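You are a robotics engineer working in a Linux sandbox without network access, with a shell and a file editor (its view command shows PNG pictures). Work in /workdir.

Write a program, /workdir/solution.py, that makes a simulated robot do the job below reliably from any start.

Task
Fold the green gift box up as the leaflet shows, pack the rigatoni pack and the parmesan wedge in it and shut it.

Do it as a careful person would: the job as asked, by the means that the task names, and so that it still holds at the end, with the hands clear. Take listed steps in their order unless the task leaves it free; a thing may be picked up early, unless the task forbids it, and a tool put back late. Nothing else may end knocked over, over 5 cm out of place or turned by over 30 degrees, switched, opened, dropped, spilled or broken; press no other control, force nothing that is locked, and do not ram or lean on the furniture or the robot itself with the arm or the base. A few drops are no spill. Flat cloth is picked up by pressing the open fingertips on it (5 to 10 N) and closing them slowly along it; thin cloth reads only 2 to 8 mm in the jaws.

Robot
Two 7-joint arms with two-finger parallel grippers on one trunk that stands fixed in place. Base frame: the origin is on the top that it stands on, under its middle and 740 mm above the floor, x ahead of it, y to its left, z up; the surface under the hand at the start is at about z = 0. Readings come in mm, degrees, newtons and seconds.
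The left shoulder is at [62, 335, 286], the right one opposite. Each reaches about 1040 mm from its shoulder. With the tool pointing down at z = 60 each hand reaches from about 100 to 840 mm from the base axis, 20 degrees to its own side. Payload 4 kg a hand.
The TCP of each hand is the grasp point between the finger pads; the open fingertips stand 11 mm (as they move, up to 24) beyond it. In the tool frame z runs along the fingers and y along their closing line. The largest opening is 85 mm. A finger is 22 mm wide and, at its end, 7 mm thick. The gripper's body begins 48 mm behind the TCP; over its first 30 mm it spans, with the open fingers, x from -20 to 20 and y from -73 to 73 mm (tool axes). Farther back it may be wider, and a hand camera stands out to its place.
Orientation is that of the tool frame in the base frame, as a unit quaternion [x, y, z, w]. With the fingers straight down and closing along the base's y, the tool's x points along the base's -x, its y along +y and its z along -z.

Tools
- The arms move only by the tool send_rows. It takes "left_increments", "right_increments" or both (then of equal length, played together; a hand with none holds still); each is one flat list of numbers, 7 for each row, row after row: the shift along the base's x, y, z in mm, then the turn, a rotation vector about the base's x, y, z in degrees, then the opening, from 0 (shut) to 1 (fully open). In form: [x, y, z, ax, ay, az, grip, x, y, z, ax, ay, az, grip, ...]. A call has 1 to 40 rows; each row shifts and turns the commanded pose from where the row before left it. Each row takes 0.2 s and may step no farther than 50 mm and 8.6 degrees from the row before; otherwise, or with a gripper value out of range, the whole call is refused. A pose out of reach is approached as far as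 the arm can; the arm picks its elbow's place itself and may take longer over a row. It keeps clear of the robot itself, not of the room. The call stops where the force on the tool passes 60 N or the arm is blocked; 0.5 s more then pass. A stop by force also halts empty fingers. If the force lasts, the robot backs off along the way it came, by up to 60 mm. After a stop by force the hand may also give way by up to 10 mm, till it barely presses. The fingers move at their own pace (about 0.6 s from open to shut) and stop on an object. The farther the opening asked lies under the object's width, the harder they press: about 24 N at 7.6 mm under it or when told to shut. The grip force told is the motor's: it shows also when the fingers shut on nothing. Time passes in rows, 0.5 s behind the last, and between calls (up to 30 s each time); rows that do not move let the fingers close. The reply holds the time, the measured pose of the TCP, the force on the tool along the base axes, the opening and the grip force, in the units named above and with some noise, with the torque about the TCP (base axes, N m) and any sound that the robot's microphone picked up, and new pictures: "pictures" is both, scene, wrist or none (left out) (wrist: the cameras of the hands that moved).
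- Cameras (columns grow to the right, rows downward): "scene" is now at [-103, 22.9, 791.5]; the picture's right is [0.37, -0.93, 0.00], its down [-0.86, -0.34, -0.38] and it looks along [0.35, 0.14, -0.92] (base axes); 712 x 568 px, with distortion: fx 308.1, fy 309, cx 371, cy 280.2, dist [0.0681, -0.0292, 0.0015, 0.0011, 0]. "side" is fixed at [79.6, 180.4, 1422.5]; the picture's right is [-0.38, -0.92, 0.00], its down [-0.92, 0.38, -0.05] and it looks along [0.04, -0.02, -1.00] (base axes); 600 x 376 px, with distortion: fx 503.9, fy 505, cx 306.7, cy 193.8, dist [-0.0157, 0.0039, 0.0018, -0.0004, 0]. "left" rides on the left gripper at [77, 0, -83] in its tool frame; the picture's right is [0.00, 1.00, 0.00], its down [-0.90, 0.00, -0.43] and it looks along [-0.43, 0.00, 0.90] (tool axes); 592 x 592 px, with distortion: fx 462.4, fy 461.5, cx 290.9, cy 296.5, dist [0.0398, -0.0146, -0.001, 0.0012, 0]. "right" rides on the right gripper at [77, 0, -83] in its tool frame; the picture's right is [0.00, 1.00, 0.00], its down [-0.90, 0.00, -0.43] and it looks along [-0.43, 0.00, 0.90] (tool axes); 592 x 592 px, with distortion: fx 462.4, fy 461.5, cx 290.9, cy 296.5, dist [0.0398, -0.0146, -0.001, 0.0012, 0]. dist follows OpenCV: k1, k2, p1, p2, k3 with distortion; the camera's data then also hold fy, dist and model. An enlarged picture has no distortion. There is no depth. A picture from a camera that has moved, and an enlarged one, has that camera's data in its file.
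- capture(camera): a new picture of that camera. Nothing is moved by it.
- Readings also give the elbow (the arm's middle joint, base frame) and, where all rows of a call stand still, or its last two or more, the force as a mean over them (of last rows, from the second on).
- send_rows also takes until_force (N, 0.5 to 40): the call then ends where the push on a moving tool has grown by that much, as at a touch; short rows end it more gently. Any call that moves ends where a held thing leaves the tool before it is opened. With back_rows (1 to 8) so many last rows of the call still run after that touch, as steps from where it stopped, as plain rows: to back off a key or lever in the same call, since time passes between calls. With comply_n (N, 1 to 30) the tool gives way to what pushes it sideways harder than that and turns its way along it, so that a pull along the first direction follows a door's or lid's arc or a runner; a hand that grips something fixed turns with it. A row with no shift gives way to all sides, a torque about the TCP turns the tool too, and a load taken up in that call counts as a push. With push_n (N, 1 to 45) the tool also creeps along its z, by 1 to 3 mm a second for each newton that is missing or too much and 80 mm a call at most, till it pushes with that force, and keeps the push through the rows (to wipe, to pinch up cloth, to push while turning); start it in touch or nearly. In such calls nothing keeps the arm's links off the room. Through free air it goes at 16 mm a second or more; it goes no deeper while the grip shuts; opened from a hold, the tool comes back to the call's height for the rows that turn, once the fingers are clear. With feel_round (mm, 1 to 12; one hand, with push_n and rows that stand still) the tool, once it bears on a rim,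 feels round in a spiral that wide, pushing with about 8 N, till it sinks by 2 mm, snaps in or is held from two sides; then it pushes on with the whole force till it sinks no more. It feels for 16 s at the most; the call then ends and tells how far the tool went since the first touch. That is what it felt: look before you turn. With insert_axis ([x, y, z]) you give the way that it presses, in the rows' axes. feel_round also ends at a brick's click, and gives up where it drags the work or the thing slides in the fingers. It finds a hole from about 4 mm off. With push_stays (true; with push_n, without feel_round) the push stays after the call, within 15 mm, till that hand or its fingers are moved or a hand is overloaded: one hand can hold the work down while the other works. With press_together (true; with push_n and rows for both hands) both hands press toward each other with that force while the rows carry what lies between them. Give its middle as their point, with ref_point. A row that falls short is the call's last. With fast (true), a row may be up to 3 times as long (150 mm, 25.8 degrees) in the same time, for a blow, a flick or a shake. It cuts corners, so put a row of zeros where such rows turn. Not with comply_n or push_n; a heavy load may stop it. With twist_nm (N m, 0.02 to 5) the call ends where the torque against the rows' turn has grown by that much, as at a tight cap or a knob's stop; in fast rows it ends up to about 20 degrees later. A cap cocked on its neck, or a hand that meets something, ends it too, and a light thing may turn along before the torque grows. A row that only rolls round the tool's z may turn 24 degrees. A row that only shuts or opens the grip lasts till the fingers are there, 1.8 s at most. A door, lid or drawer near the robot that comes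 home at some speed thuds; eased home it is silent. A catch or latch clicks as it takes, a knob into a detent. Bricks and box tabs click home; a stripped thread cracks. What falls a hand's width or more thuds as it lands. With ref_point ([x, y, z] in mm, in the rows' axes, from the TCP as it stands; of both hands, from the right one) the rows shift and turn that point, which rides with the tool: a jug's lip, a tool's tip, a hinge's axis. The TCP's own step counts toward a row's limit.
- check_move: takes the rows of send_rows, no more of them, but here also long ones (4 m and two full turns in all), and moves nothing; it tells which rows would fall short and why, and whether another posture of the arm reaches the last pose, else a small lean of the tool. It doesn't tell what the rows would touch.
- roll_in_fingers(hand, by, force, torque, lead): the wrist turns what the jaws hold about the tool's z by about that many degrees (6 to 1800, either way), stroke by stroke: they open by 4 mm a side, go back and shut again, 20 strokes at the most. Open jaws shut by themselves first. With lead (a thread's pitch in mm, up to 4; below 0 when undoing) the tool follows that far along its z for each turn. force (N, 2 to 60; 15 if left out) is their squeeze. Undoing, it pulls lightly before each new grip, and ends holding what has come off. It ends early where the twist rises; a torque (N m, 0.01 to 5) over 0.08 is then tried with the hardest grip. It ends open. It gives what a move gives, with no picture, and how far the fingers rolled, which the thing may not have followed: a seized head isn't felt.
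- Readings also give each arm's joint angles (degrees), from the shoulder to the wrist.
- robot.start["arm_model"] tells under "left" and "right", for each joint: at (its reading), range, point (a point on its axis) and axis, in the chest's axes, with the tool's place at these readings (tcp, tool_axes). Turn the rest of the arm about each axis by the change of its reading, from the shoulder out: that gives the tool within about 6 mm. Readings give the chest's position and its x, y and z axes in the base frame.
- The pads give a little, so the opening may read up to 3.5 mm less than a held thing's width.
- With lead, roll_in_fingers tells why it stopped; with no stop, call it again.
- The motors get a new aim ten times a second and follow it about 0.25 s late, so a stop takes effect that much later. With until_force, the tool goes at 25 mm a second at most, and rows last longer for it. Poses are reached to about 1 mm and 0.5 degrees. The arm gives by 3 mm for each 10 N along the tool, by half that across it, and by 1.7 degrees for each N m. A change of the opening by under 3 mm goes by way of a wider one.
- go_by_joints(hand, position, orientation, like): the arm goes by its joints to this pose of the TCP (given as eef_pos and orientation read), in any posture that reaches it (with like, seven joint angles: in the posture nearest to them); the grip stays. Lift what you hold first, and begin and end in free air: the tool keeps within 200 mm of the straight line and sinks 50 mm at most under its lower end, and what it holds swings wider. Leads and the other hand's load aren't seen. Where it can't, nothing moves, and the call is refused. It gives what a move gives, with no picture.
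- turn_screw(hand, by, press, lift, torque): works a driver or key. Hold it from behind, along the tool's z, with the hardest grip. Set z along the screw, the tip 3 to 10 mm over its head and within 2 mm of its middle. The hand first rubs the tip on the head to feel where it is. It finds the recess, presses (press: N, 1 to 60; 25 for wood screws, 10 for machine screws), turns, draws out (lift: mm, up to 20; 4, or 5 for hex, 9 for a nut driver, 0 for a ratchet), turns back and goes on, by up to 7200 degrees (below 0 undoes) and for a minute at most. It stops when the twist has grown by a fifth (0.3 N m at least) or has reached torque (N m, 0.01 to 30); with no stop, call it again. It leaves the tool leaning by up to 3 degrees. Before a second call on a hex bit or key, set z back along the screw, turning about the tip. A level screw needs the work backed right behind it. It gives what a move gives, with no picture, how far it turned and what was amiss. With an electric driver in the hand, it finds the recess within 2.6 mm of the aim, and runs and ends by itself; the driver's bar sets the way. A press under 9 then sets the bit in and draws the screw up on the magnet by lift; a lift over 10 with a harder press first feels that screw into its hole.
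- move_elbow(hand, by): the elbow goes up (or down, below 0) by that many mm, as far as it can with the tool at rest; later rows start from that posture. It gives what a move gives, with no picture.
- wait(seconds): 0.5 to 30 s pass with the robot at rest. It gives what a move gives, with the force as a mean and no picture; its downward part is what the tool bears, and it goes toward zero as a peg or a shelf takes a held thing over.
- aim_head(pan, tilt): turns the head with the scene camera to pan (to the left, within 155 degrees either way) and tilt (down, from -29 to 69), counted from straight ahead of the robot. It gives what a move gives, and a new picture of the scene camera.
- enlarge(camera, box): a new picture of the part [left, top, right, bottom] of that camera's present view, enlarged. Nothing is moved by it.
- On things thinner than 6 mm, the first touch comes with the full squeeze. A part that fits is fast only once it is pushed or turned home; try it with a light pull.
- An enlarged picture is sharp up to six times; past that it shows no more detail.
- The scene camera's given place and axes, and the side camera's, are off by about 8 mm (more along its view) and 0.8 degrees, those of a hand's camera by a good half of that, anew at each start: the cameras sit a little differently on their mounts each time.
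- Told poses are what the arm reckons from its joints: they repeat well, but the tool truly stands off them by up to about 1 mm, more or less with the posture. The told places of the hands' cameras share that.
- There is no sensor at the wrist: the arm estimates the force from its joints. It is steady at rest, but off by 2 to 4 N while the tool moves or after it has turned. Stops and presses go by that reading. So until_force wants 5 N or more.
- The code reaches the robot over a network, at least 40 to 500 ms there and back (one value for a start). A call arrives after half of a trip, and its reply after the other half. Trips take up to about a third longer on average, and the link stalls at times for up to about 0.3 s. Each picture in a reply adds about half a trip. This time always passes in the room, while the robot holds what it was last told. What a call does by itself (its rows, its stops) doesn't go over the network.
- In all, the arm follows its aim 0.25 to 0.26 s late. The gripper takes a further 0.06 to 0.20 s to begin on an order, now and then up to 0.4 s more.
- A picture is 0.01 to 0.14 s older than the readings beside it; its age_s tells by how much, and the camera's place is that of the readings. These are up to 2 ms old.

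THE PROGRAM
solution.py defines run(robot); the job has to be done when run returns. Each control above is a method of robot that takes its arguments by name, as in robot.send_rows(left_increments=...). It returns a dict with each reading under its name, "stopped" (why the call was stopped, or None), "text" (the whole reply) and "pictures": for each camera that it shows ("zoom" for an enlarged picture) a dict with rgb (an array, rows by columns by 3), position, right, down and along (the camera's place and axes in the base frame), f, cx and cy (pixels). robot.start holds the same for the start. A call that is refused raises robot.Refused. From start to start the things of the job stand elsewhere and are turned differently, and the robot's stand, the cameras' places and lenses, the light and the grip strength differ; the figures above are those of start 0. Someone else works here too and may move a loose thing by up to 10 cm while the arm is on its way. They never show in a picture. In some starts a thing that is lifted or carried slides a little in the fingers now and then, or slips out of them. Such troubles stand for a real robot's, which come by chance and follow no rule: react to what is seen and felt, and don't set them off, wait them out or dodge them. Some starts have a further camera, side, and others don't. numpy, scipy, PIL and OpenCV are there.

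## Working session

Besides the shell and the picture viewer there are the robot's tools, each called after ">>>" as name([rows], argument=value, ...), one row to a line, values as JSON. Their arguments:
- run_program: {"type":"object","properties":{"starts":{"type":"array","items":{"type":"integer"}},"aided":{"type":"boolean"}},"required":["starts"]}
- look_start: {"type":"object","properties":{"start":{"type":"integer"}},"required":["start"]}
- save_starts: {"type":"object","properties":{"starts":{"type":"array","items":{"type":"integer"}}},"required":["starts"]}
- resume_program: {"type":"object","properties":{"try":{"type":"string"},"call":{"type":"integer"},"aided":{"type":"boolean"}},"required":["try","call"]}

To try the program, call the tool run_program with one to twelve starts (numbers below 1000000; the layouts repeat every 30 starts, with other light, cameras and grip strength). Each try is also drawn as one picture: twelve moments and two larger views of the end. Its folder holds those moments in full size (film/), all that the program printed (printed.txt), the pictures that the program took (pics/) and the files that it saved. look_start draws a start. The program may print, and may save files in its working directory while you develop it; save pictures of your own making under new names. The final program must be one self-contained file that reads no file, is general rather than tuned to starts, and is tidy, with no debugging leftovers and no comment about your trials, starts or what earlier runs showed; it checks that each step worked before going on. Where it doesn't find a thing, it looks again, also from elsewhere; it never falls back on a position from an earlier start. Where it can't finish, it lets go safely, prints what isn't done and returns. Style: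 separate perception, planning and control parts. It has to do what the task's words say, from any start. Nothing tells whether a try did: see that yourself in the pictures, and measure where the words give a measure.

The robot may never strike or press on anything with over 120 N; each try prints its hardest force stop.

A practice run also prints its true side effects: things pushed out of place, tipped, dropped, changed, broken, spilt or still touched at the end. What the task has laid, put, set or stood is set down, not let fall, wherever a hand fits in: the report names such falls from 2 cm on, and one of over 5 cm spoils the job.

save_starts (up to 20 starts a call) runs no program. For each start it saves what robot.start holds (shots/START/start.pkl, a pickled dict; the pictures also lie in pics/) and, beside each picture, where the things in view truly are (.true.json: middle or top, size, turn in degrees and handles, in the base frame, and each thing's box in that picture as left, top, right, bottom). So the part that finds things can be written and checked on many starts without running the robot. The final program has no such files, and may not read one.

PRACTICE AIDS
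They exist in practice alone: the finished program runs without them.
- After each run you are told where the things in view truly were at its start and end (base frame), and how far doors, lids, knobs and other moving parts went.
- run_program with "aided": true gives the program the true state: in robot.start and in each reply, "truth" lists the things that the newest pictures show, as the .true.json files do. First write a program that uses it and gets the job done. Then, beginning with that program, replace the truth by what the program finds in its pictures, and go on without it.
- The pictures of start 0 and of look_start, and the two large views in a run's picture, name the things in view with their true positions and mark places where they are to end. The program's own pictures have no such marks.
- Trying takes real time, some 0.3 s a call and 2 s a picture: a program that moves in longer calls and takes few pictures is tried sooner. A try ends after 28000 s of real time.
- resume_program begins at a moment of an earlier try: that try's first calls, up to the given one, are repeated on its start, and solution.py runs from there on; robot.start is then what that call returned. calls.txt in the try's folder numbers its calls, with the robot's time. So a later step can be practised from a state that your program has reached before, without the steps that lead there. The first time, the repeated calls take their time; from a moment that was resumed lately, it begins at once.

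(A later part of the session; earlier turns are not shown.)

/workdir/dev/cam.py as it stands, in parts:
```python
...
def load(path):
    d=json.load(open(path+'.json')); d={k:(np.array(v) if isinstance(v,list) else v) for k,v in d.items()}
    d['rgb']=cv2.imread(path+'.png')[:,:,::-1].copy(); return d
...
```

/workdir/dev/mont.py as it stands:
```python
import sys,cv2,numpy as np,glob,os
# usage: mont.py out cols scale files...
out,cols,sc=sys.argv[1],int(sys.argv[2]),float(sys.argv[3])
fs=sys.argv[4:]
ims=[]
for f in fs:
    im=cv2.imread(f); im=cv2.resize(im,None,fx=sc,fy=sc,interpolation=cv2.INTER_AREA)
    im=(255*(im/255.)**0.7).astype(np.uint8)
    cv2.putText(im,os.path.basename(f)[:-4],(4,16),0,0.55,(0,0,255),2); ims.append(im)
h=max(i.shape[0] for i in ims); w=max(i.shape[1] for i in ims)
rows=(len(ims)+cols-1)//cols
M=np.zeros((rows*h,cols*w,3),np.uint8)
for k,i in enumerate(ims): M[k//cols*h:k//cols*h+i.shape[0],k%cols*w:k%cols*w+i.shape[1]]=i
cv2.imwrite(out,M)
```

```bash
cd /workdir; ls; cat src/head.py src/model.py src/plan.py
```

```text
dev
pics
runs
shots
solution.py
src
start0
"""Folds the green gift box as its leaflet shows, packs the rigatoni and the parmesan and shuts it."""
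import re

import cv2
import numpy as np
from scipy.spatial.transform import Rotation


def wrapped(degrees):
    return (degrees + 180.0) % 360.0 - 180.0


def sind(degrees):
    return np.sin(np.radians(degrees))


def cosd(degrees):
    return np.cos(np.radians(degrees))
# ---------------------------------------------------------------------------------------------
# The box: panels, creases and where they stand
# ---------------------------------------------------------------------------------------------
# Box frame: the origin lies under the middle of the floor, u points to the lid, v to the left.
CARD = 3.0
HALF_DEPTH, HALF_WIDTH = 54.2, 88.2
WALL, LID, TUCK = 63.0, 104.6, 56.0
LID_HINGE = HALF_DEPTH + WALL
TUCK_HINGE = LID_HINGE + LID
EAR_HINGE, EAR = 85.0, 49.5
WING_HINGE, WING = 77.0, 55.0
STRIP = 6.8
INNER_HINGE = HALF_WIDTH + WALL + STRIP
INNER = 63.0


def _creases():
    """{panel: (parent, a point on its crease, the way the flat panel points from there)}"""
    creases = {"front": ("floor", (-HALF_DEPTH, 0.0), (-1.0, 0.0)),
               "back": ("floor", (HALF_DEPTH, 0.0), (1.0, 0.0)),
               "lid": ("back", (LID_HINGE, 0.0), (1.0, 0.0)),
               "tuck": ("lid", (TUCK_HINGE, 0.0), (1.0, 0.0))}
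    for side, name in HAND.items():
        for panel, parent, v in (("front ear", "front", EAR_HINGE), ("back ear", "back", EAR_HINGE),
                                 ("wing", "lid", WING_HINGE), ("outer", "floor", HALF_WIDTH),
                                 ("strip", f"{name} outer", HALF_WIDTH + WALL),
                                 ("inner", f"{name} strip", INNER_HINGE)):
            creases[f"{name} {panel}"] = (parent, (0.0, side * v), (0.0, float(side)))
    return creases


def _outlines():
    """{panel: corners of the flat panel}"""
    def both_sides(half):
        return half + [(u, -v) for u, v in reversed(half)]

    end = TUCK_HINGE + TUCK
    outlines = {"floor": both_sides([(-HALF_DEPTH, HALF_WIDTH), (HALF_DEPTH, HALF_WIDTH)]),
                "front": both_sides([(-LID_HINGE, EAR_HINGE), (-HALF_DEPTH, EAR_HINGE)]),
                "back": both_sides([(HALF_DEPTH, EAR_HINGE), (LID_HINGE, EAR_HINGE)]),
                "lid": both_sides([(LID_HINGE, WING_HINGE), (TUCK_HINGE, WING_HINGE)]),
                "tuck": both_sides([(TUCK_HINGE, 73.0)] + [(end - 17 + 17 * sind(a), 56 + 17 * cosd(a))
                                                          for a in (0, 30, 60, 90)])}
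    ear = [(58.8, EAR_HINGE), (62.2, 134.5), (101.2, 134.5), (116.2, 109.0), (118.2, EAR_HINGE)]
    halves = {"back ear": ear, "front ear": [(-u, v) for u, v in ear],
              "wing": [(120.5, WING_HINGE), (122.0, 85.0), (126.0, 95.0), (132.5, 104.0), (141.5, 114.0),
                       (152.5, 123.0), (166.5, 132.0), (199.0, 132.0), (218.0, WING_HINGE)],
              "outer": [(-57.0, HALF_WIDTH), (-57.0, HALF_WIDTH + WALL), (57.0, HALF_WIDTH + WALL), (57.0, HALF_WIDTH)],
              "strip": [(-57.0, HALF_WIDTH + WALL), (-57.0, INNER_HINGE), (57.0, INNER_HINGE), (57.0, HALF_WIDTH + WALL)],
              "inner": [(-53.0, INNER_HINGE), (-50.0, INNER_HINGE + INNER), (50.0, INNER_HINGE + INNER),
                        (53.0, INNER_HINGE)]}
    for side, name in HAND.items():
        outlines.update({f"{name} {panel}": [(u, side * v) for u, v in half] for panel, half in halves.items()})
    return {panel: np.array(corners) for panel, corners in outlines.items()}


CREASES = _creases()
OUTLINES = _outlines()


class Box:
    """Where the box stands and how far each crease is folded, in degrees."""

    def __init__(self, x, y, yaw, folds=None):
        self.x, self.y, self.yaw = float(x), float(y), float(yaw)
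        self.folds = {panel: 0.0 for panel in CREASES} | (folds or {})

    def moved_to(self, x, y, yaw):
        return Box(x, y, yaw, self.folds)

    def folded(self, folds):
        return Box(self.x, self.y, self.yaw, self.folds | folds)

    def frames(self):
        """{panel: 4 x 4 matrix from the flat blank's coordinates to the base frame}"""
        floor = np.eye(4)
        floor[:3, :3] = Rotation.from_euler("z", self.yaw, degrees=True).as_matrix()
        floor[:2, 3] = self.x, self.y
        frames = {"floor": floor}
        for panel, (parent, point, way) in CREASES.items():
            turn = np.eye(4)
            turn[:3, :3] = cv2.Rodrigues(np.array([way[1], -way[0], 0.0]) * np.radians(self.folds[panel]))[0]
            pivot = np.array([*point, CARD / 2])
            turn[:3, 3] = pivot - turn[:3, :3] @ pivot
            frames[panel] = frames[parent] @ turn
        return frames

    def spot(self, panel, u, v, z=CARD / 2):
        """Where a point of the flat blank is now, in the box frame."""
        return (self.moved_to(0.0, 0.0, 0.0).frames()[panel] @ [u, v, z, 1.0])[:3]

    def pose(self, u, v, z, lean_u=0.0, lean_v=0.0, facing=0.0, gap=0.0):
        """A hand pose given in the box frame."""
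        turn = np.array([[cosd(self.yaw), -sind(self.yaw)], [sind(self.yaw), cosd(self.yaw)]])
        return hand_pose(*(turn @ [u, v] + [self.x, self.y]), z, *(turn @ [lean_u, lean_v]), facing + self.yaw, gap)


# ---------------------------------------------------------------------------------------------
# Planning: hand paths for the folds
# ---------------------------------------------------------------------------------------------
GIVE = np.array([0.62, 0.3])


def lifting_arc(length, angles, squeeze=8.0):
    """(out, up) of a pad's lower edge that pushes on a flap's edge with `squeeze` N and raises it."""
    return [np.array([length * cosd(a) + 1.5 * sind(a), length * sind(a) + 1.5 - 1.5 * cosd(a)])
            - squeeze * GIVE * [cosd(a), sind(a)] for a in angles]


def chain_end(back, lid):
    """(u, z) of the tuck flap's crease with the back wall and the lid folded by these angles."""
    return np.array([HALF_DEPTH + WALL * cosd(back) + LID * cosd(back + lid),
                     CARD / 2 + WALL * sind(back) + LID * sind(back + lid)])
```

```bash
cd /workdir; cat src/control.py; cat dev/truth.py; cat dev/mk.sh; cat /tmp/run.py
```

```text
# ---------------------------------------------------------------------------------------------
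# Control: hand poses, rows, touch
# ---------------------------------------------------------------------------------------------
# A hand pose is the vector [x, y, z, lean_x, lean_y, facing, gap]: the middle between the ends of
# the fingers, the degrees by which the wrist leans toward +x and +y, the heading of the hand's
# camera (counted on without wrapping, so that the wrist never turns through its stop) and the
# opening in mm.
LEFT, RIGHT = 1, -1
HAND = {LEFT: "left", RIGHT: "right"}
FULL_GAP = 85.0
HALF_PAD = 11.0
HOME_JOINTS = [26.0, -1.0, 0.0, 124.0, 0.0, 57.0, -116.0]


class Trouble(Exception):
    """A step that did not work out."""


def finger_reach(gap):
    """How far the ends of the fingers stand beyond the TCP."""
    return np.sqrt(57.15 ** 2 - (gap / 2 - 5.3) ** 2) - 33.2


def tool_axes(pose):
    lean = Rotation.from_rotvec([-pose[4], pose[3], 0.0], degrees=True)
    return (lean * Rotation.from_euler("z", pose[5], degrees=True)).as_matrix() @ np.diag([1.0, -1.0, -1.0])


def tcp_of(pose):
    return pose[:3] - tool_axes(pose)[:, 2] * finger_reach(pose[6])


def hand_pose(x, y, z, lean_x=0.0, lean_y=0.0, facing=0.0, gap=0.0):
    return np.array([x, y, z, lean_x, lean_y, facing, gap], float)


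def shifted(pose, x=0.0, y=0.0, z=0.0):
    return pose + hand_pose(x, y, z)


def at_height(pose, z):
    return shifted(pose, z=z - pose[2])


def with_gap(pose, gap):
    return np.append(pose[:6], gap)


def home_pose(side):
    return hand_pose(290.0, side * 215.0, 215.0, facing=side * 90.0, gap=FULL_GAP)


class Hands:
    """Moves both hands along lists of poses and keeps track of what they were last told."""

    def __init__(self, robot):
        self.robot = robot
        self.reply = robot.start
        self.aim = {side: self.measured(side, side * -50.0) for side in HAND}

    def read(self, side, name):
        return np.array(self.reply[f"{HAND[side]}_{name}"], float)

    def force(self, side):
        return self.read(side, "contact_force")

    def measured(self, side, facing_near=None):
        axes = Rotation.from_quat(self.read(side, "orientation")).as_matrix()
        gap = float(np.clip(self.read(side, "grip_width"), 0.0, FULL_GAP))
        back = -axes[:, 2]
        lean = back[:2] / max(np.hypot(*back[:2]), 1e-9) * np.degrees(np.arccos(np.clip(back[2], -1, 1)))
        camera = Rotation.from_rotvec([lean[1], -lean[0], 0.0], degrees=True).apply(axes[:, 0])
        near = self.aim[side][5] if facing_near is None else facing_near
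        facing = near + wrapped(np.degrees(np.arctan2(camera[1], camera[0])) - near)
        return hand_pose(*(self.read(side, "eef_pos") + axes[:, 2] * finger_reach(gap)), *lean, facing, gap)

    def move(self, paths, step=45.0, turn=8.0, carrying=False, **options):
        """Plays the paths {side: pose or list of poses} together, pose by pose."""
        todo = self._subdivided(paths, step, turn)
        while len(next(iter(todo.values()))):
            rows = {f"{HAND[side]}_increments": self._rows([self.aim[side], *line[:40]]) for side, line in todo.items()}
            self.reply = self.robot.send_rows(**rows, **options)
            notes = [line for line in self.reply["text"].splitlines() if "out of reach" in line]
            stop = self.reply["stopped"] or (notes[0] if notes else None)
            for side, line in todo.items():
                last = line[:40][-1]
                self.aim[side] = with_gap(self.measured(side), last[6]) if stop else last
            if not stop:
                todo = {side: line[40:] for side, line in todo.items()}
            elif "left the tool" in stop and not carrying:
                row = int(re.search(r"row (\d+)", stop).group(1))
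                todo = self._subdivided({side: line[row - 1:] for side, line in todo.items()}, step, turn)
            else:
                raise Trouble(stop)

    def _subdivided(self, paths, step, turn):
        """The paths from the present aim on, with one pose for each row."""
        paths = {side: np.atleast_2d(path) for side, path in paths.items()}
        lines = {side: [self.aim[side]] for side in paths}
        for i in range(max(len(path) for path in paths.values())):
            legs = {side: (lines[side][-1], path[min(i, len(path) - 1)]) for side, path in paths.items()}
            count = max(self._rows_needed(a, b, step, turn) for a, b in legs.values())
            for side, (a, b) in legs.items():
                lines[side] += [a + (b - a) * k / count for k in range(1, count + 1)]
        return {side: line[1:] for side, line in lines.items()}

    @staticmethod
    def _rows_needed(a, b, step, turn):
        angle = np.hypot(*(b - a)[3:5]) + abs(b[5] - a[5])
        way = np.linalg.norm((b - a)[:3]) + 0.42 * np.hypot(*(b - a)[3:5]) + 0.2 * abs(b[6] - a[6])
        return max(1, int(np.ceil(way / step - 1e-6)), int(np.ceil(angle / turn - 1e-6)))

    @staticmethod
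    def _rows(poses):
        rows = []
        for a, b in zip(poses, poses[1:]):
            turn = Rotation.from_matrix(tool_axes(b) @ tool_axes(a).T).as_rotvec(degrees=True)
            rows += [*(tcp_of(b) - tcp_of(a)), *turn, np.clip(b[6] / FULL_GAP, 0.0, 1.0)]
        return [round(float(value), 4) for value in rows]

    def wait(self, seconds):
        self.reply = self.robot.wait(seconds=float(seconds))

    def take_home_posture(self, side):
        """Goes to the home pose by the joints, with the elbow up and the wrist unwound."""
        pose = with_gap(home_pose(side), self.aim[side][6])
        self.reply = self.robot.go_by_joints(
            hand=HAND[side], position=tcp_of(pose).tolist(),
            orientation=Rotation.from_matrix(tool_axes(pose)).as_quat().tolist(), like=HOME_JOINTS)
        self.aim[side] = pose

    def raise_elbow(self, side):
        """Undoes the sideways drift of the elbow that turning the hand brings."""
        self.reply = self.robot.move_elbow(hand=HAND[side], by=200.0)


# ---- dev only
np.set_printoptions(precision=1, suppress=True, linewidth=200)
TN = {"front wall": "front", "back wall": "back", "lid": "lid", "tuck flap": "tuck"}
for _n in ("left", "right"):
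    TN.update({f"{_n} front ear": f"{_n} front ear", f"{_n} back ear": f"{_n} back ear", f"{_n} lid wing": f"{_n} wing",
               f"{_n} outer wall": f"{_n} outer", f"{_n} wall top": f"{_n} strip", f"{_n} inner wall": f"{_n} inner"})
SHORT = {"front": "F", "back": "B", "lid": "L", "tuck": "T"}
for _n in ("left", "right"):
    SHORT.update({f"{_n} front ear": _n[0] + "Ef", f"{_n} back ear": _n[0] + "Eb", f"{_n} wing": _n[0] + "W",
                  f"{_n} outer": _n[0] + "O", f"{_n} strip": _n[0] + "S", f"{_n} inner": _n[0] + "I"})
PIV = {"front": (-HALF_DEPTH, 0), "back": (HALF_DEPTH, 0), "lid": (LID_HINGE, 0), "tuck": (TUCK_HINGE, 0)}
for _s, _n in HAND.items():
    PIV.update({f"{_n} outer": (0, _s * HALF_WIDTH), f"{_n} strip": (0, _s * (HALF_WIDTH + WALL)), f"{_n} inner": (0, _s * INNER_HINGE)})
KNOWN = {}


def true_things(reply):
    return {t["name"]: t for t in reply.get("truth", [])}


def true_box(reply):
    T = true_things(reply)
    folds = {TN[k[15:]]: t["now"] for k, t in T.items() if k[15:] in TN}
    KNOWN.update(folds)
    b = T["green gift box"]
    box = Box(b["centre"][0], b["centre"][1], wrapped(b["yaw"] + 90), dict(KNOWN))
    P = [((0, 0), b["centre"][:2])]
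    for k, t in T.items():
        n = TN.get(k[15:])
        if n in PIV: P.append((box.spot(n, *PIV[n])[:2], t["pivot"][:2]))
    a, w = np.array([p[0] for p in P], float), np.array([p[1] for p in P], float)
    if len(P) >= 4:
        a0, w0 = a - a.mean(0), w - w.mean(0)
        yaw = np.degrees(np.arctan2((a0[:, 0] * w0[:, 1] - a0[:, 1] * w0[:, 0]).sum(), (a0 * w0).sum()))
        c = w.mean(0) - np.array([[cosd(yaw), -sind(yaw)], [sind(yaw), cosd(yaw)]]) @ a.mean(0)
        box = box.moved_to(*c, yaw)
    box.tilt = b["tilt"]
    return box


def show(h, tag="", sides=(LEFT, RIGHT), q=False):
    o = f"{tag} t={h.reply['time']:.0f}"
    for s in sides:
        o += f" |{HAND[s][0]} e={(h.measured(s) - h.aim[s])[:3]} F={h.force(s).round().astype(int)} w={h.read(s, 'grip_width')}"
        if q: o += f" q={h.read(s, 'joint angles').round().astype(int)}"
    if "green gift box" in true_things(h.reply):
        b = true_box(h.reply)
        o += f" | {b.x:.1f},{b.y:.1f},{b.yaw:.1f},t{b.tilt} " + " ".join(f"{SHORT[k]}{v:.0f}" for k, v in b.folds.items() if abs(v) >= 1)
    ex = [l for l in h.reply["text"].split("\n") if l and not l.startswith(("time", "left_", "right_", "chest", "head pan", "left joints allow", "right joints allow"))]
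    print(o, *([ex] if ex else []))


def snap(h, half=130, at=None):
    p = h.robot.capture(camera="scene")["pictures"]["scene"] if not hasattr(h, "scene") else h.scene
    b = true_box(h.reply) if at is None else None
    d = np.array([b.x + 20, b.y, 50] if at is None else at) - p["position"]
    u, v = p["cx"] + p["f"] * (d @ p["right"]) / (d @ p["along"]), p["cy"] + p["f"] * (d @ p["down"]) / (d @ p["along"])
    return h.robot.enlarge(camera="scene", box=[float(u - half), float(v - half * .8), float(u + half), float(v + half * .8)])


def head(h, pan=0, tilt=64):
    h.reply = h.robot.aim_head(pan=pan, tilt=tilt)
    h.scene = h.reply["pictures"]["scene"]


FOOT = 424.5
EXPECT = [Box(136, -31, 0), None]
DRY = None


def expect(box, touch=None):
    EXPECT[:] = box, touch
#!/bin/bash
cd /workdir; cat src/head.py src/control.py src/model.py src/plan.py dev/truth.py - > solution.py; python3 -c "import ast;ast.parse(open('solution.py').read())"
def run(robot):
    h = Hands(robot)
    head(h)
    H, P = RIGHT, LEFT
    V = 25
    box = Box(168, 86, 0); expect(box)
    def pinch(b, back, lid, lean=0, depth=9.5, gap=0, du=0):
        u, z = chain_end(back, lid) + depth * np.array([sind(lean), cosd(lean)])
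        return b.pose(u + du, V, z, lean_u=lean, facing=P * -90, gap=gap)
    if DRY: h.move({P: pinch(box, 0, 1), H: box.pose(35, -190, -3, facing=-60)}); show(h, 'setup')
    h.aim[P][6] = 0; h.aim[H][2] = -3; h.aim[H][6] = 0
    h.move({P: [pinch(box, *a) for a in [(5, 8), (20, 12), (42, 14), (65, 22)]]}, step=20)
    h.move({P: [pinch(box, 65, 22, 0, 9.5, 36, -16), pinch(box, 65, 22, 0, -13, 36, -16), pinch(box, 65, 22, 0, -13, 14, -5), pinch(box, 65, 22, 0, -13, 0)]}, step=6); h.move({P: h.aim[P]}); show(h, 'deep', [P])
    for leg in ([(78, 8, 8), (88, 0, 18)], [(100, -15, 15)], [(120, -35, 8), (132, -42, 0)], [(142, -45, -7)]):
        h.move({P: [pinch(box, *a, -13) for a in leg]}, step=10); show(h, str(leg[-1]), [P])
    h.wait(20); show(h, 'held', [P])
    h.move({P: [pinch(box, *a, -13) for a in [(130, -40, 0), (115, -32, 7), (100, -25, 15), (86, -18, 22)]]}, step=10); show(h, 'back', [P])
    h.move({H: [at_height(h.aim[H], 30), home_pose(H)]})
    goal = box.moved_to(min(300, FOOT - 105), 35, 0)
    h.move({P: [shifted(h.aim[P], z=6), shifted(pinch(goal, 86, -18, 22, -13), z=6), pinch(goal, 86, -18, 22, -13)]}, step=10); show(h, 'carried', [P])
    back = -tool_axes(h.aim[P])[:, 2]
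    h.move({P: [with_gap(h.aim[P], 70)] * 2 + [shifted(with_gap(h.aim[P], 70), *(back * 80))]}); expect(goal.folded({'back': 84, 'lid': -16, 'tuck': 20}), ['floor', 'front']); show(h, 'free', [P])
    # front wall
    box = true_box(h.reply)
    hold = lambda z: box.pose(25, H * 25, z, lean_u=-8, lean_v=H * 25, facing=-H * 180)
    def grip(out, up, gap=85, lean=2.7, v=23): return box.pose(-HALF_DEPTH - out + gap / 2 * cosd(lean), P * v, up + gap / 2 * sind(lean), lean_u=-lean, facing=P * 90, gap=gap)
    L = 63.5
    h.move({P: [box.pose(-40, 30, 280, facing=P * -90, gap=85), box.pose(-70, 25, 240, facing=P * 90, gap=85), grip(L + 5, 100)]}); show(h, 'P there', [P], q=True); h.raise_elbow(P); show(h, 'elbow', [P], q=True); h.move({P: grip(L + 5, 8)})
    h.move({H: [box.pose(20, H * 200, 170, facing=-H * 150), box.pose(25, H * 85, 100, lean_u=-8, lean_v=H * 25, facing=-H * 180)]}); show(h, 'H there', [H], q=True); h.raise_elbow(H); show(h, 'elbow', [H], q=True); h.move({H: hold(14)}); h.move({H: hold(-1)}, step=6); show(h, 'hold', [H])
    h.move({P: [grip(L + 5, -0.7), grip(L - 4, -0.7), *(grip(*p) for p in lifting_arc(L, range(3, 28, 3), 6.5))]}, step=4); show(h, 'lift27', [P])
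    h.move({P: [grip(L + 4, 24), grip(L + 4, 0.5)]}, step=10); show(h, 'let go', [P])
    h.move({P: [grip(*(p - [0, 7.5])) for p in lifting_arc(L, range(8, 49, 5), 5)]}, step=5); show(h, 'lift48', [P])
    h.move({P: [grip(25, 42, v=35), grip(15, 42, 55, v=45), grip(1.5, 44, 34, v=55)]}, step=5); show(h, 'F90', [P])
    h.move({P: [grip(48 * cosd(a) + 1.5 * sind(a), 1.5 + 48 * sind(a) - 1.5 * cosd(a), 34, 8, 55) for a in range(100, 143, 7)]}, step=6); show(h, 'F142', [P])
    h.wait(20); show(h, 'held', [P])
    h.move({P: [grip(48 * cosd(a) + 1.5 * sind(a), 1.5 + 48 * sind(a) - 1.5 * cosd(a), 34, 8, 55) for a in (125, 108, 90, 75)] + [grip(16, 90, 34, 8, 55)]}, step=12); show(h, 'free', [P])
    snap(h)
```

```bash
cd /workdir; cat runs/021_start4/printed.txt | cut -c1-330; ls runs/021_start4 runs/021_start4/film runs/021_start4/pics; cat runs/021_start4/calls.txt | cut -c1-150 | tail -40; cat dev/dry.py
```

```text
deep t=89 |l e=[ 1.2  0.5 -0.4] F=[-2 -2  0] w=5.3 | 164.6,85.3,1.1,t0 B70 L11 T14
(88, 0, 18) t=91 |l e=[ 4.  -0.1  0.1] F=[ 2 -2 -2] w=4.9 | 161.1,84.7,1.9,t0 B89 L-7 T-9 rO-1 rI1
(100, -15, 15) t=92 |l e=[4.1 0.3 0. ] F=[ 2 -3 -1] w=4.9 | 160.9,84.9,2.0,t0 B91 L-7 T-9
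(132, -42, 0) t=94 |l e=[ 0.2 -0.8  4.4] F=[-4 -2 12] w=3.0 | 160.9,84.8,2.0,t0 B124 L-34 T1
(142, -45, -7) t=95 |l e=[-0.7 -1.2  4.4] F=[-8 -3 13] w=3.0 | 160.9,85.0,2.1,t0 B136 L-40 T2
held t=116 |l e=[-0.5 -1.   3.3] F=[-7 -4 11] w=3.0 | 161.9,85.0,1.9,t0 B137 L-41 T2 lEb-3 rEb-3
back t=119 |l e=[ 0.6  0.1 -0.7] F=[-3 -4 -1] w=3.0 | 165.3,85.6,1.0,t0 B82 L-15 T1 lEb-1 rEb-1
carried t=125 |l e=[ 0.5  0.7 -0.7] F=[-2 -2  0] w=2.7 | 298.4,35.9,0.2,t0 B83 L-16 lEb-1 rEb-1
free t=126 |l e=[0.1 0.2 0.1] F=[-2 -1 -1] w=69.5 | 298.5,35.6,0.2,t0 B76 L-21 T9 lEb-1 rEb-1
P there t=133 |l e=[0.4 0.5 0.3] F=[-2 -4  0] w=84.7 q=[  53   19  -10  128   10   32 -162] | 298.8,35.8,0.2,t0 B76 L-21 T9 lEb-1 rEb-1
elbow t=134 |l e=[0.4 0.7 0.6] F=[-1 -4  0] w=84.7 q=[  53   19  -10  128   10   32 -162] | 298.8,35.8,0.2,t0 B76 L-21 T9 lEb-1 rEb-1 ['left hand out of reach, approached as far as the arm can: row 1']
H there t=144 |r e=[-1.6 -0.7 -0.2] F=[-1  0 -1] w=0.0 q=[ -1  25 -43 136  16   4 129] | 298.7,35.8,0.1,t0 B76 L-21 T9 lEb-1 rEb-1
elbow t=144 |r e=[-1.3 -1.2  0. ] F=[-1  1 -1] w=0.0 q=[ -1  24 -43 136  16   4 129] | 298.7,35.8,0.1,t0 B76 L-21 T9 lEb-1 rEb-1 ['right hand out of reach, approached as far as the arm can: row 1']
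hold t=147 |r e=[-1.7 -1.2  5.7] F=[-4 -4 16] w=0.0 | 298.9,35.7,0.1,t0 B76 L-21 T9 lEb-1 rEb-1
lift27 t=150 |l e=[ 0.6  1.  -0.3] F=[-2 -3 -1] w=84.7 | 300.0,36.4,-0.4,t0 B76 L-21 T9 lEb-1 rEb-1
let go t=152 |l e=[0.6 0.5 0.5] F=[ 0 -2  1] w=84.7 | 300.0,36.3,-0.4,t0 B75 L-21 T9 lEb-1 rEb-1
lift48 t=156 |l e=[0.9 0.4 0.3] F=[-3 -2 -1] w=84.7 | 300.0,36.6,-0.7,t0 B75 L-21 T9 lEb-1 rEb-1
F90 t=159 |l e=[ 0.9  0.8 -0.1] F=[-1 -3 -1] w=34.6 | 300.0,36.6,-0.7,t0 B75 L-21 T9 lEb-1 rEb-1
F142 t=162 |l e=[0.1 0.4 0.4] F=[-3 -1  1] w=34.6 | 300.0,36.6,-0.7,t0 B75 L-21 T9 lEb-1 rEb-1
held t=182 |l e=[0.1 0.4 0.7] F=[-2 -2 -2] w=34.6 | 300.1,36.8,-0.6,t0 B75 L-21 T9 lEb-1 rEb-1
free t=185 |l e=[0.8 0.7 1. ] F=[-3 -2 -1] w=34.6 | 300.1,37.0,-0.6,t0 B75 L-21 T9 lEb-1 rEb-1
runs/021_start4:
calls.txt
film
film.png
pics
printed.txt
solution.py

runs/021_start4/film:
00_79s.png
01_82s.png
02_89s.png
03_94s.png
04_116s.png
05_125s.png
06_133s.png
07_144s.png
08_152s.png
09_162s.png
10_182s.png
11_185s.png

runs/021_start4/pics:
039_scene.json
039_scene.png
075_zoom.json
075_zoom.png
16 61.1 s send_rows
17 64.7 s send_rows
18 66.3 s send_rows
19 68.8 s send_rows
20 70.2 s send_rows
21 71.6 s send_rows
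22 73.6 s send_rows
23 74.3 s send_rows
24 76.5 s send_rows
25 78.5 s send_rows
26 79.3 s send_rows
27 80.5 s send_rows
28 81.5 s aim_head
29 85.0 s send_rows
30 88.6 s send_rows
31 89.4 s send_rows
32 91.0 s send_rows
33 91.7 s send_rows
34 93.7 s send_rows
35 95.0 s send_rows
36 115.6 s wait
37 118.8 s send_rows
38 120.9 s send_rows
39 124.8 s send_rows
40 126.2 s send_rows
41 133.2 s send_rows
42 134.1 s move_elbow
43 135.2 s send_rows
44 143.6 s send_rows
45 144.5 s move_elbow
46 145.7 s send_rows
47 146.9 s send_rows
48 150.5 s send_rows
49 152.1 s send_rows
50 156.3 s send_rows
51 159.2 s send_rows
52 161.6 s send_rows
53 182.2 s wait
54 185.2 s send_rows
55 185.3 s enlarge
"""Offline dry run: python3 dev/dry.py  (runs solution.py against a kinematic stand-in)"""
import sys, runpy, numpy as np
sys.path.insert(0, '/workdir/dev')
from kin import fk, ik, AM
from scipy.spatial.transform import Rotation as Rot
def reach(g): return np.sqrt(57.15**2-(g/2-5.3)**2)-33.2
def spheres(g):
    S=[]; r=reach(g); h=g/2
    for sy in (1,-1):
        for x in (-7.7,0,7.7):
            S+= [(x,sy*(h+3.3),r-3.3,3.3)]
        for x in (-4,4):
            for s in (14,23,32): S+=[(x,sy*(h+7.2),r-s,7.3)]
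        a=np.array([h+20,r-47]); b=np.array([47+h*0.1,-62])
        for t in (0,.33,.66,1):
            p=a+(b-a)*t; S+=[(0,sy*p[0],p[1],14)]
        S+=[(0,sy*22,-68,20)]
    S+=[(0,0,-68,20),(0,0,-112,40),(0,0,-140,41),(0,0,-175,45),(0,0,-210,45),(0,0,-245,45),(0,0,-278,45)]
    S+=[(77,0,-92,16),(70,0,-112,16),(50,0,-125,14)]
    S+=[(52,y,-170,18) for y in (-28,0,28)]
    return np.array(S,float)
def body(hand,q,p,R,g):
    S=spheres(g); W=np.c_[S[:,:3]@R.T+p,S[:,3]]
    _,_,P,Ax=fk(hand,q)
    arm=[(*(P[5]+Ax[5]*d),42) for d in (-25,25)]
    for a,b,r in ((P[3],P[5],44),(P[1],P[3],48)):
        arm+=[(*(a+(b-a)*t),r) for t in np.linspace(0,1,10)]
    return np.vstack([W,arm]),len(W)
def boxdist(P,lo,hi):
    d=np.maximum(lo-P,P-hi); return np.linalg.norm(np.maximum(d,0),axis=1)+np.minimum(d.max(1),0)
def post(S):
    r=np.hypot(S[:,0],S[:,1])
    foot=np.hypot(np.maximum(r-50,0),np.maximum(S[:,2]-95,0))
    return (np.minimum.reduce([r-25,foot,boxdist(S[:,:3],np.array([-30,-22,95]),np.array([52,22,135]))])-S[:,3]).min()
def leaflet(S,foot):
    d=S[:,[0,2]]-[foot,0]; w=np.array([np.sin(np.radians(27)),np.cos(np.radians(27))]); t=np.clip(d@w,0,297)
    return (np.linalg.norm(d-t[:,None]*w,axis=1)-S[:,3]).min()
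def carddist(S,box,G,skip):
    import cv2
    out={}
    for n,M in box.frames().items():
        if any(k in n for k in skip): continue
        L=(S[:,:3]-M[:3,3])@M[:3,:3]; poly=G['OUTLINES'][n].astype(np.float32)
        d=np.array([max(0,-cv2.pointPolygonTest(poly,(float(a),float(b)),True)) for a,b in L[:,:2]])
        out[n]=(np.hypot(d,np.maximum(np.abs(L[:,2]-1.5)-1.5,0))-S[:,3]).min()
    return out
class Dry:
    class Refused(Exception): pass
    def __init__(s,G,foot,quiet=False):
        s.G=G; s.foot=foot; s.p={}; s.R={}; s.g={}; s.q={}; s.t=0; s.n=0; s.log=[]; s.card=None
        for side,h in G['HAND'].items():
            pose=G['home_pose'](side); s.p[h]=G['tcp_of'](pose); s.R[h]=G['tool_axes'](pose); s.g[h]=85.
            s.q[h]=ik(h,G['HOME_JOINTS'],s.p[h],s.R[h],60)[0]
        s.start=s.reply(); s.reset()
    def reset(s): s.m=dict(hands=999,post=999,leaf=999,table=999); s.j={h:[0,0,0,0] for h in s.p}
    def report(s,tag):
        print(f'   [dry {tag}] '+' '.join(f'{k} {v:.0f}' for k,v in s.m.items() if v<25)+' '+' '.join(f'{h[0]}:J4 {j[0]:.0f} J6 {j[1]:.0f} J7 {j[2]:.0f}'+(f' MISS {j[3]:.0f}' if j[3]>1 else '') for h,j in s.j.items() if j[0]>138 or j[1]>105 or j[2]>150 or j[3]>1)); s.reset()
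    def reply(s):
        r=dict(time=s.t,stopped=None,text='',pictures={'scene':None})
        for h in s.p:
            r.update({h+'_eef_pos':s.p[h].tolist(),h+'_orientation':Rot.from_matrix(s.R[h]).as_quat().tolist(),h+'_contact_force':[0,0,0],h+'_grip_width':round(s.g[h],1),h+'_joint angles':s.q[h].tolist()})
        return r
    def check(s):
        B={h:body(h,s.q[h],s.p[h],s.R[h],s.g[h]) for h in s.p}
        a,b=B['left'][0],B['right'][0]
        s.m['hands']=min(s.m['hands'],(np.linalg.norm(a[:,None,:3]-b[None,:,:3],axis=2)-a[:,None,3]-b[None,:,3]).min())
        for h,(S,n) in B.items():
            s.m['post']=min(s.m['post'],post(S)); s.m['leaf']=min(s.m['leaf'],leaflet(S,s.foot))
            if s.G['EXPECT'][1] is not None and h in s.moving:
                for k,d in carddist(S[:n],s.G['EXPECT'][0],s.G,s.G['EXPECT'][1]).items():
                    if d<8: k=h[0]+'>'+s.G['SHORT'].get(k,k); s.m[k]=min(s.m.get(k,99),d)
            big=S[S[:,3]>10]; s.m['table']=min(s.m['table'],(big[:,2]-big[:,3]).min()+15)
    def send_rows(s,**k):
        rows={h:np.reshape(k[h+'_increments'],(-1,7)) for h in s.p if h+'_increments' in k}
        s.moving=list(rows)
        for i in range(len(next(iter(rows.values())))):
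            for h,r in rows.items():
                r=r[i]; assert np.linalg.norm(r[:3])<=50 and np.linalg.norm(r[3:6])<=8.6,r
                s.p[h]=s.p[h]+r[:3]; s.R[h]=Rot.from_rotvec(r[3:6],degrees=True).as_matrix()@s.R[h]; s.g[h]=r[6]*85
                s.q[h],e,ea,_=ik(h,s.q[h],s.p[h],s.R[h],12); q=s.q[h]
                s.j[h]=np.maximum(s.j[h],[abs(q[3]),abs(q[5]),abs(q[6]),e+ea*3])
            s.check(); s.t+=.2
        s.t+=.6; return s.reply()
    def wait(s,seconds): s.t+=seconds; return s.reply()
    def move_elbow(s,hand,by):
        for _ in range(60):
            q=s.q[hand]; _,_,P,Ax=fk(hand,q); tp=s.p[hand]
            J=np.vstack([np.cross(Ax,tp-P).T/300,Ax.T]); n=np.linalg.svd(J)[2][-1]
            c=[ik(hand,q+d*n,tp,s.R[hand],5) for d in (-3,0,3)]
            s.q[hand]=max(c,key=lambda r:r[3][3][2]-100*r[1])[0]
        return s.reply()
    def aim_head(s,**k): return s.reply()
    def go_by_joints(s,hand,position,orientation,like):
        s.p[hand]=np.array(position); s.R[hand]=Rot.from_quat(orientation).as_matrix(); s.q[hand]=ik(hand,like,s.p[hand],s.R[hand],60)[0]; return s.reply()
if __name__=='__main__':
    G=runpy.run_path('/workdir/solution.py'); G=G['run'].__globals__
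    foot=float(sys.argv[1]) if len(sys.argv)>1 else 424.5
    robot=Dry(G,foot); G['DRY']=robot; G['FOOT']=foot
    G['show']=lambda h,tag='',*a,**k: robot.report(tag); G['snap']=lambda *a,**k:None
    G['true_box']=lambda reply: G['EXPECT'][0]
    G['run'](robot); print('time',round(robot.t))
```

View /workdir/start0/pics/000_scene.png

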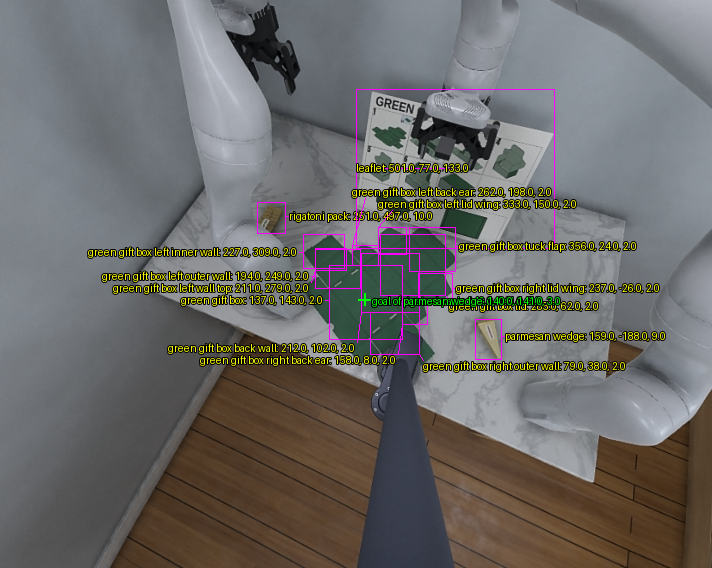

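```bash
cd /workdir; python3 dev/mont.py /tmp/m.png 2 1.0 runs/021_start4/film/08_152s.png runs/021_start4/pics/075_zoom.png; python3 - <<'E'
import pickle,json
t=json.load(open('shots/4/pics/000_scene.true.json')) if True else 0
for x in (t if isinstance(t,list) else t.get('things',t)):
    print({k:v for k,v in x.items() if k!='box'})
E
```

```text
{'name': 'green gift box', 'centre': [136.0, -31.0, 2.0], 'size': [176.0, 108.0, 3.0], 'yaw': -90.0, 'tilt': 0, 'foot_top_z': [0.0, 3.0]}
{'name': 'rigatoni pack', 'centre': [317.0, 268.0, 10.0], 'size': [110.0, 54.0, 19.0], 'yaw': -164.0, 'tilt': 0, 'foot_top_z': [0.0, 19.0]}
{'name': 'green gift box inside', 'top': [140.0, -31.0, 3.0], 'size': [132.0, 81.0], 'yaw': -90.0}
{'name': 'parmesan wedge', 'centre': [370.0, -218.0, 9.0], 'size': [94.0, 44.0, 18.0], 'yaw': 100.0, 'tilt': 0, 'foot_top_z': [0.0, 18.0]}
{'name': 'leaflet', 'centre': [521.0, 35.0, 133.0], 'size': [420.0, 193.0, 265.0], 'yaw': -88.0, 'tilt': 0, 'foot_top_z': [0.0, 265.0]}
{'name': 'green gift box left lid wing', 'centre': [306.0, 70.0, 2.0], 'handles': [[316.0, 93.0, 2.0]], 'moves': 'turns', 'axis': [1.0, 0.0, 0.0], 'pivot': [304.0, 47.0, 2.0], 'now': 0.0, 'shut_open': [90.0, 0.0]}
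{'name': 'green gift box tuck flap', 'centre': [386.0, -30.0, 2.0], 'handles': [[406.0, -30.0, 2.0]], 'moves': 'turns', 'axis': [0.0, -1.0, 0.0], 'pivot': [358.0, -30.0, 2.0], 'now': -0.0, 'shut_open': [90.0, 0.0]}
{'name': 'green gift box left back ear', 'centre': [220.0, 78.0, 2.0], 'handles': [[216.0, 96.0, 2.0]], 'moves': 'turns', 'axis': [1.0, 0.0, 0.0], 'pivot': [222.0, 54.0, 2.0], 'now': 0.0, 'shut_open': [90.0, 0.0]}
{'name': 'green gift box right lid wing', 'centre': [306.0, -131.0, 2.0], 'handles': [[317.0, -153.0, 2.0]], 'moves': 'turns', 'axis': [-1.0, 0.0, 0.0], 'pivot': [304.0, -107.0, 2.0], 'now': 0.0, 'shut_open': [90.0, 0.0]}
{'name': 'green gift box lid', 'centre': [306.0, -30.0, 2.0], 'moves': 'turns', 'axis': [0.0, -1.0, 0.0], 'pivot': [253.0, -31.0, 2.0], 'now': -0.0, 'shut_open': [90.0, 0.0]}
{'name': 'green gift box back wall', 'centre': [222.0, -31.0, 2.0], 'moves': 'turns', 'axis': [0.0, -1.0, 0.0], 'pivot': [190.0, -31.0, 2.0], 'now': -0.0, 'shut_open': [90.0, 0.0]}
{'name': 'green gift box left inner wall', 'centre': [136.0, 158.0, 2.0], 'handles': [[136.0, 181.0, 2.0]], 'moves': 'turns', 'axis': [1.0, 0.0, 0.0], 'pivot': [136.0, 127.0, 2.0], 'now': 0.0, 'shut_open': [90.0, 0.0]}
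{'name': 'green gift box left wall top', 'centre': [136.0, 124.0, 2.0], 'moves': 'turns', 'axis': [1.0, 0.0, 0.0], 'pivot': [136.0, 120.0, 2.0], 'now': 0.0, 'shut_open': [90.0, 0.0]}
{'name': 'green gift box right back ear', 'centre': [221.0, -139.0, 2.0], 'handles': [[217.0, -158.0, 2.0]], 'moves': 'turns', 'axis': [-1.0, 0.0, 0.0], 'pivot': [223.0, -116.0, 2.0], 'now': 0.0, 'shut_open': [90.0, 0.0]}
{'name': 'green gift box left outer wall', 'centre': [136.0, 89.0, 2.0], 'moves': 'turns', 'axis': [1.0, 0.0, 0.0], 'pivot': [136.0, 57.0, 2.0], 'now': -0.0, 'shut_open': [90.0, 0.0]}
```

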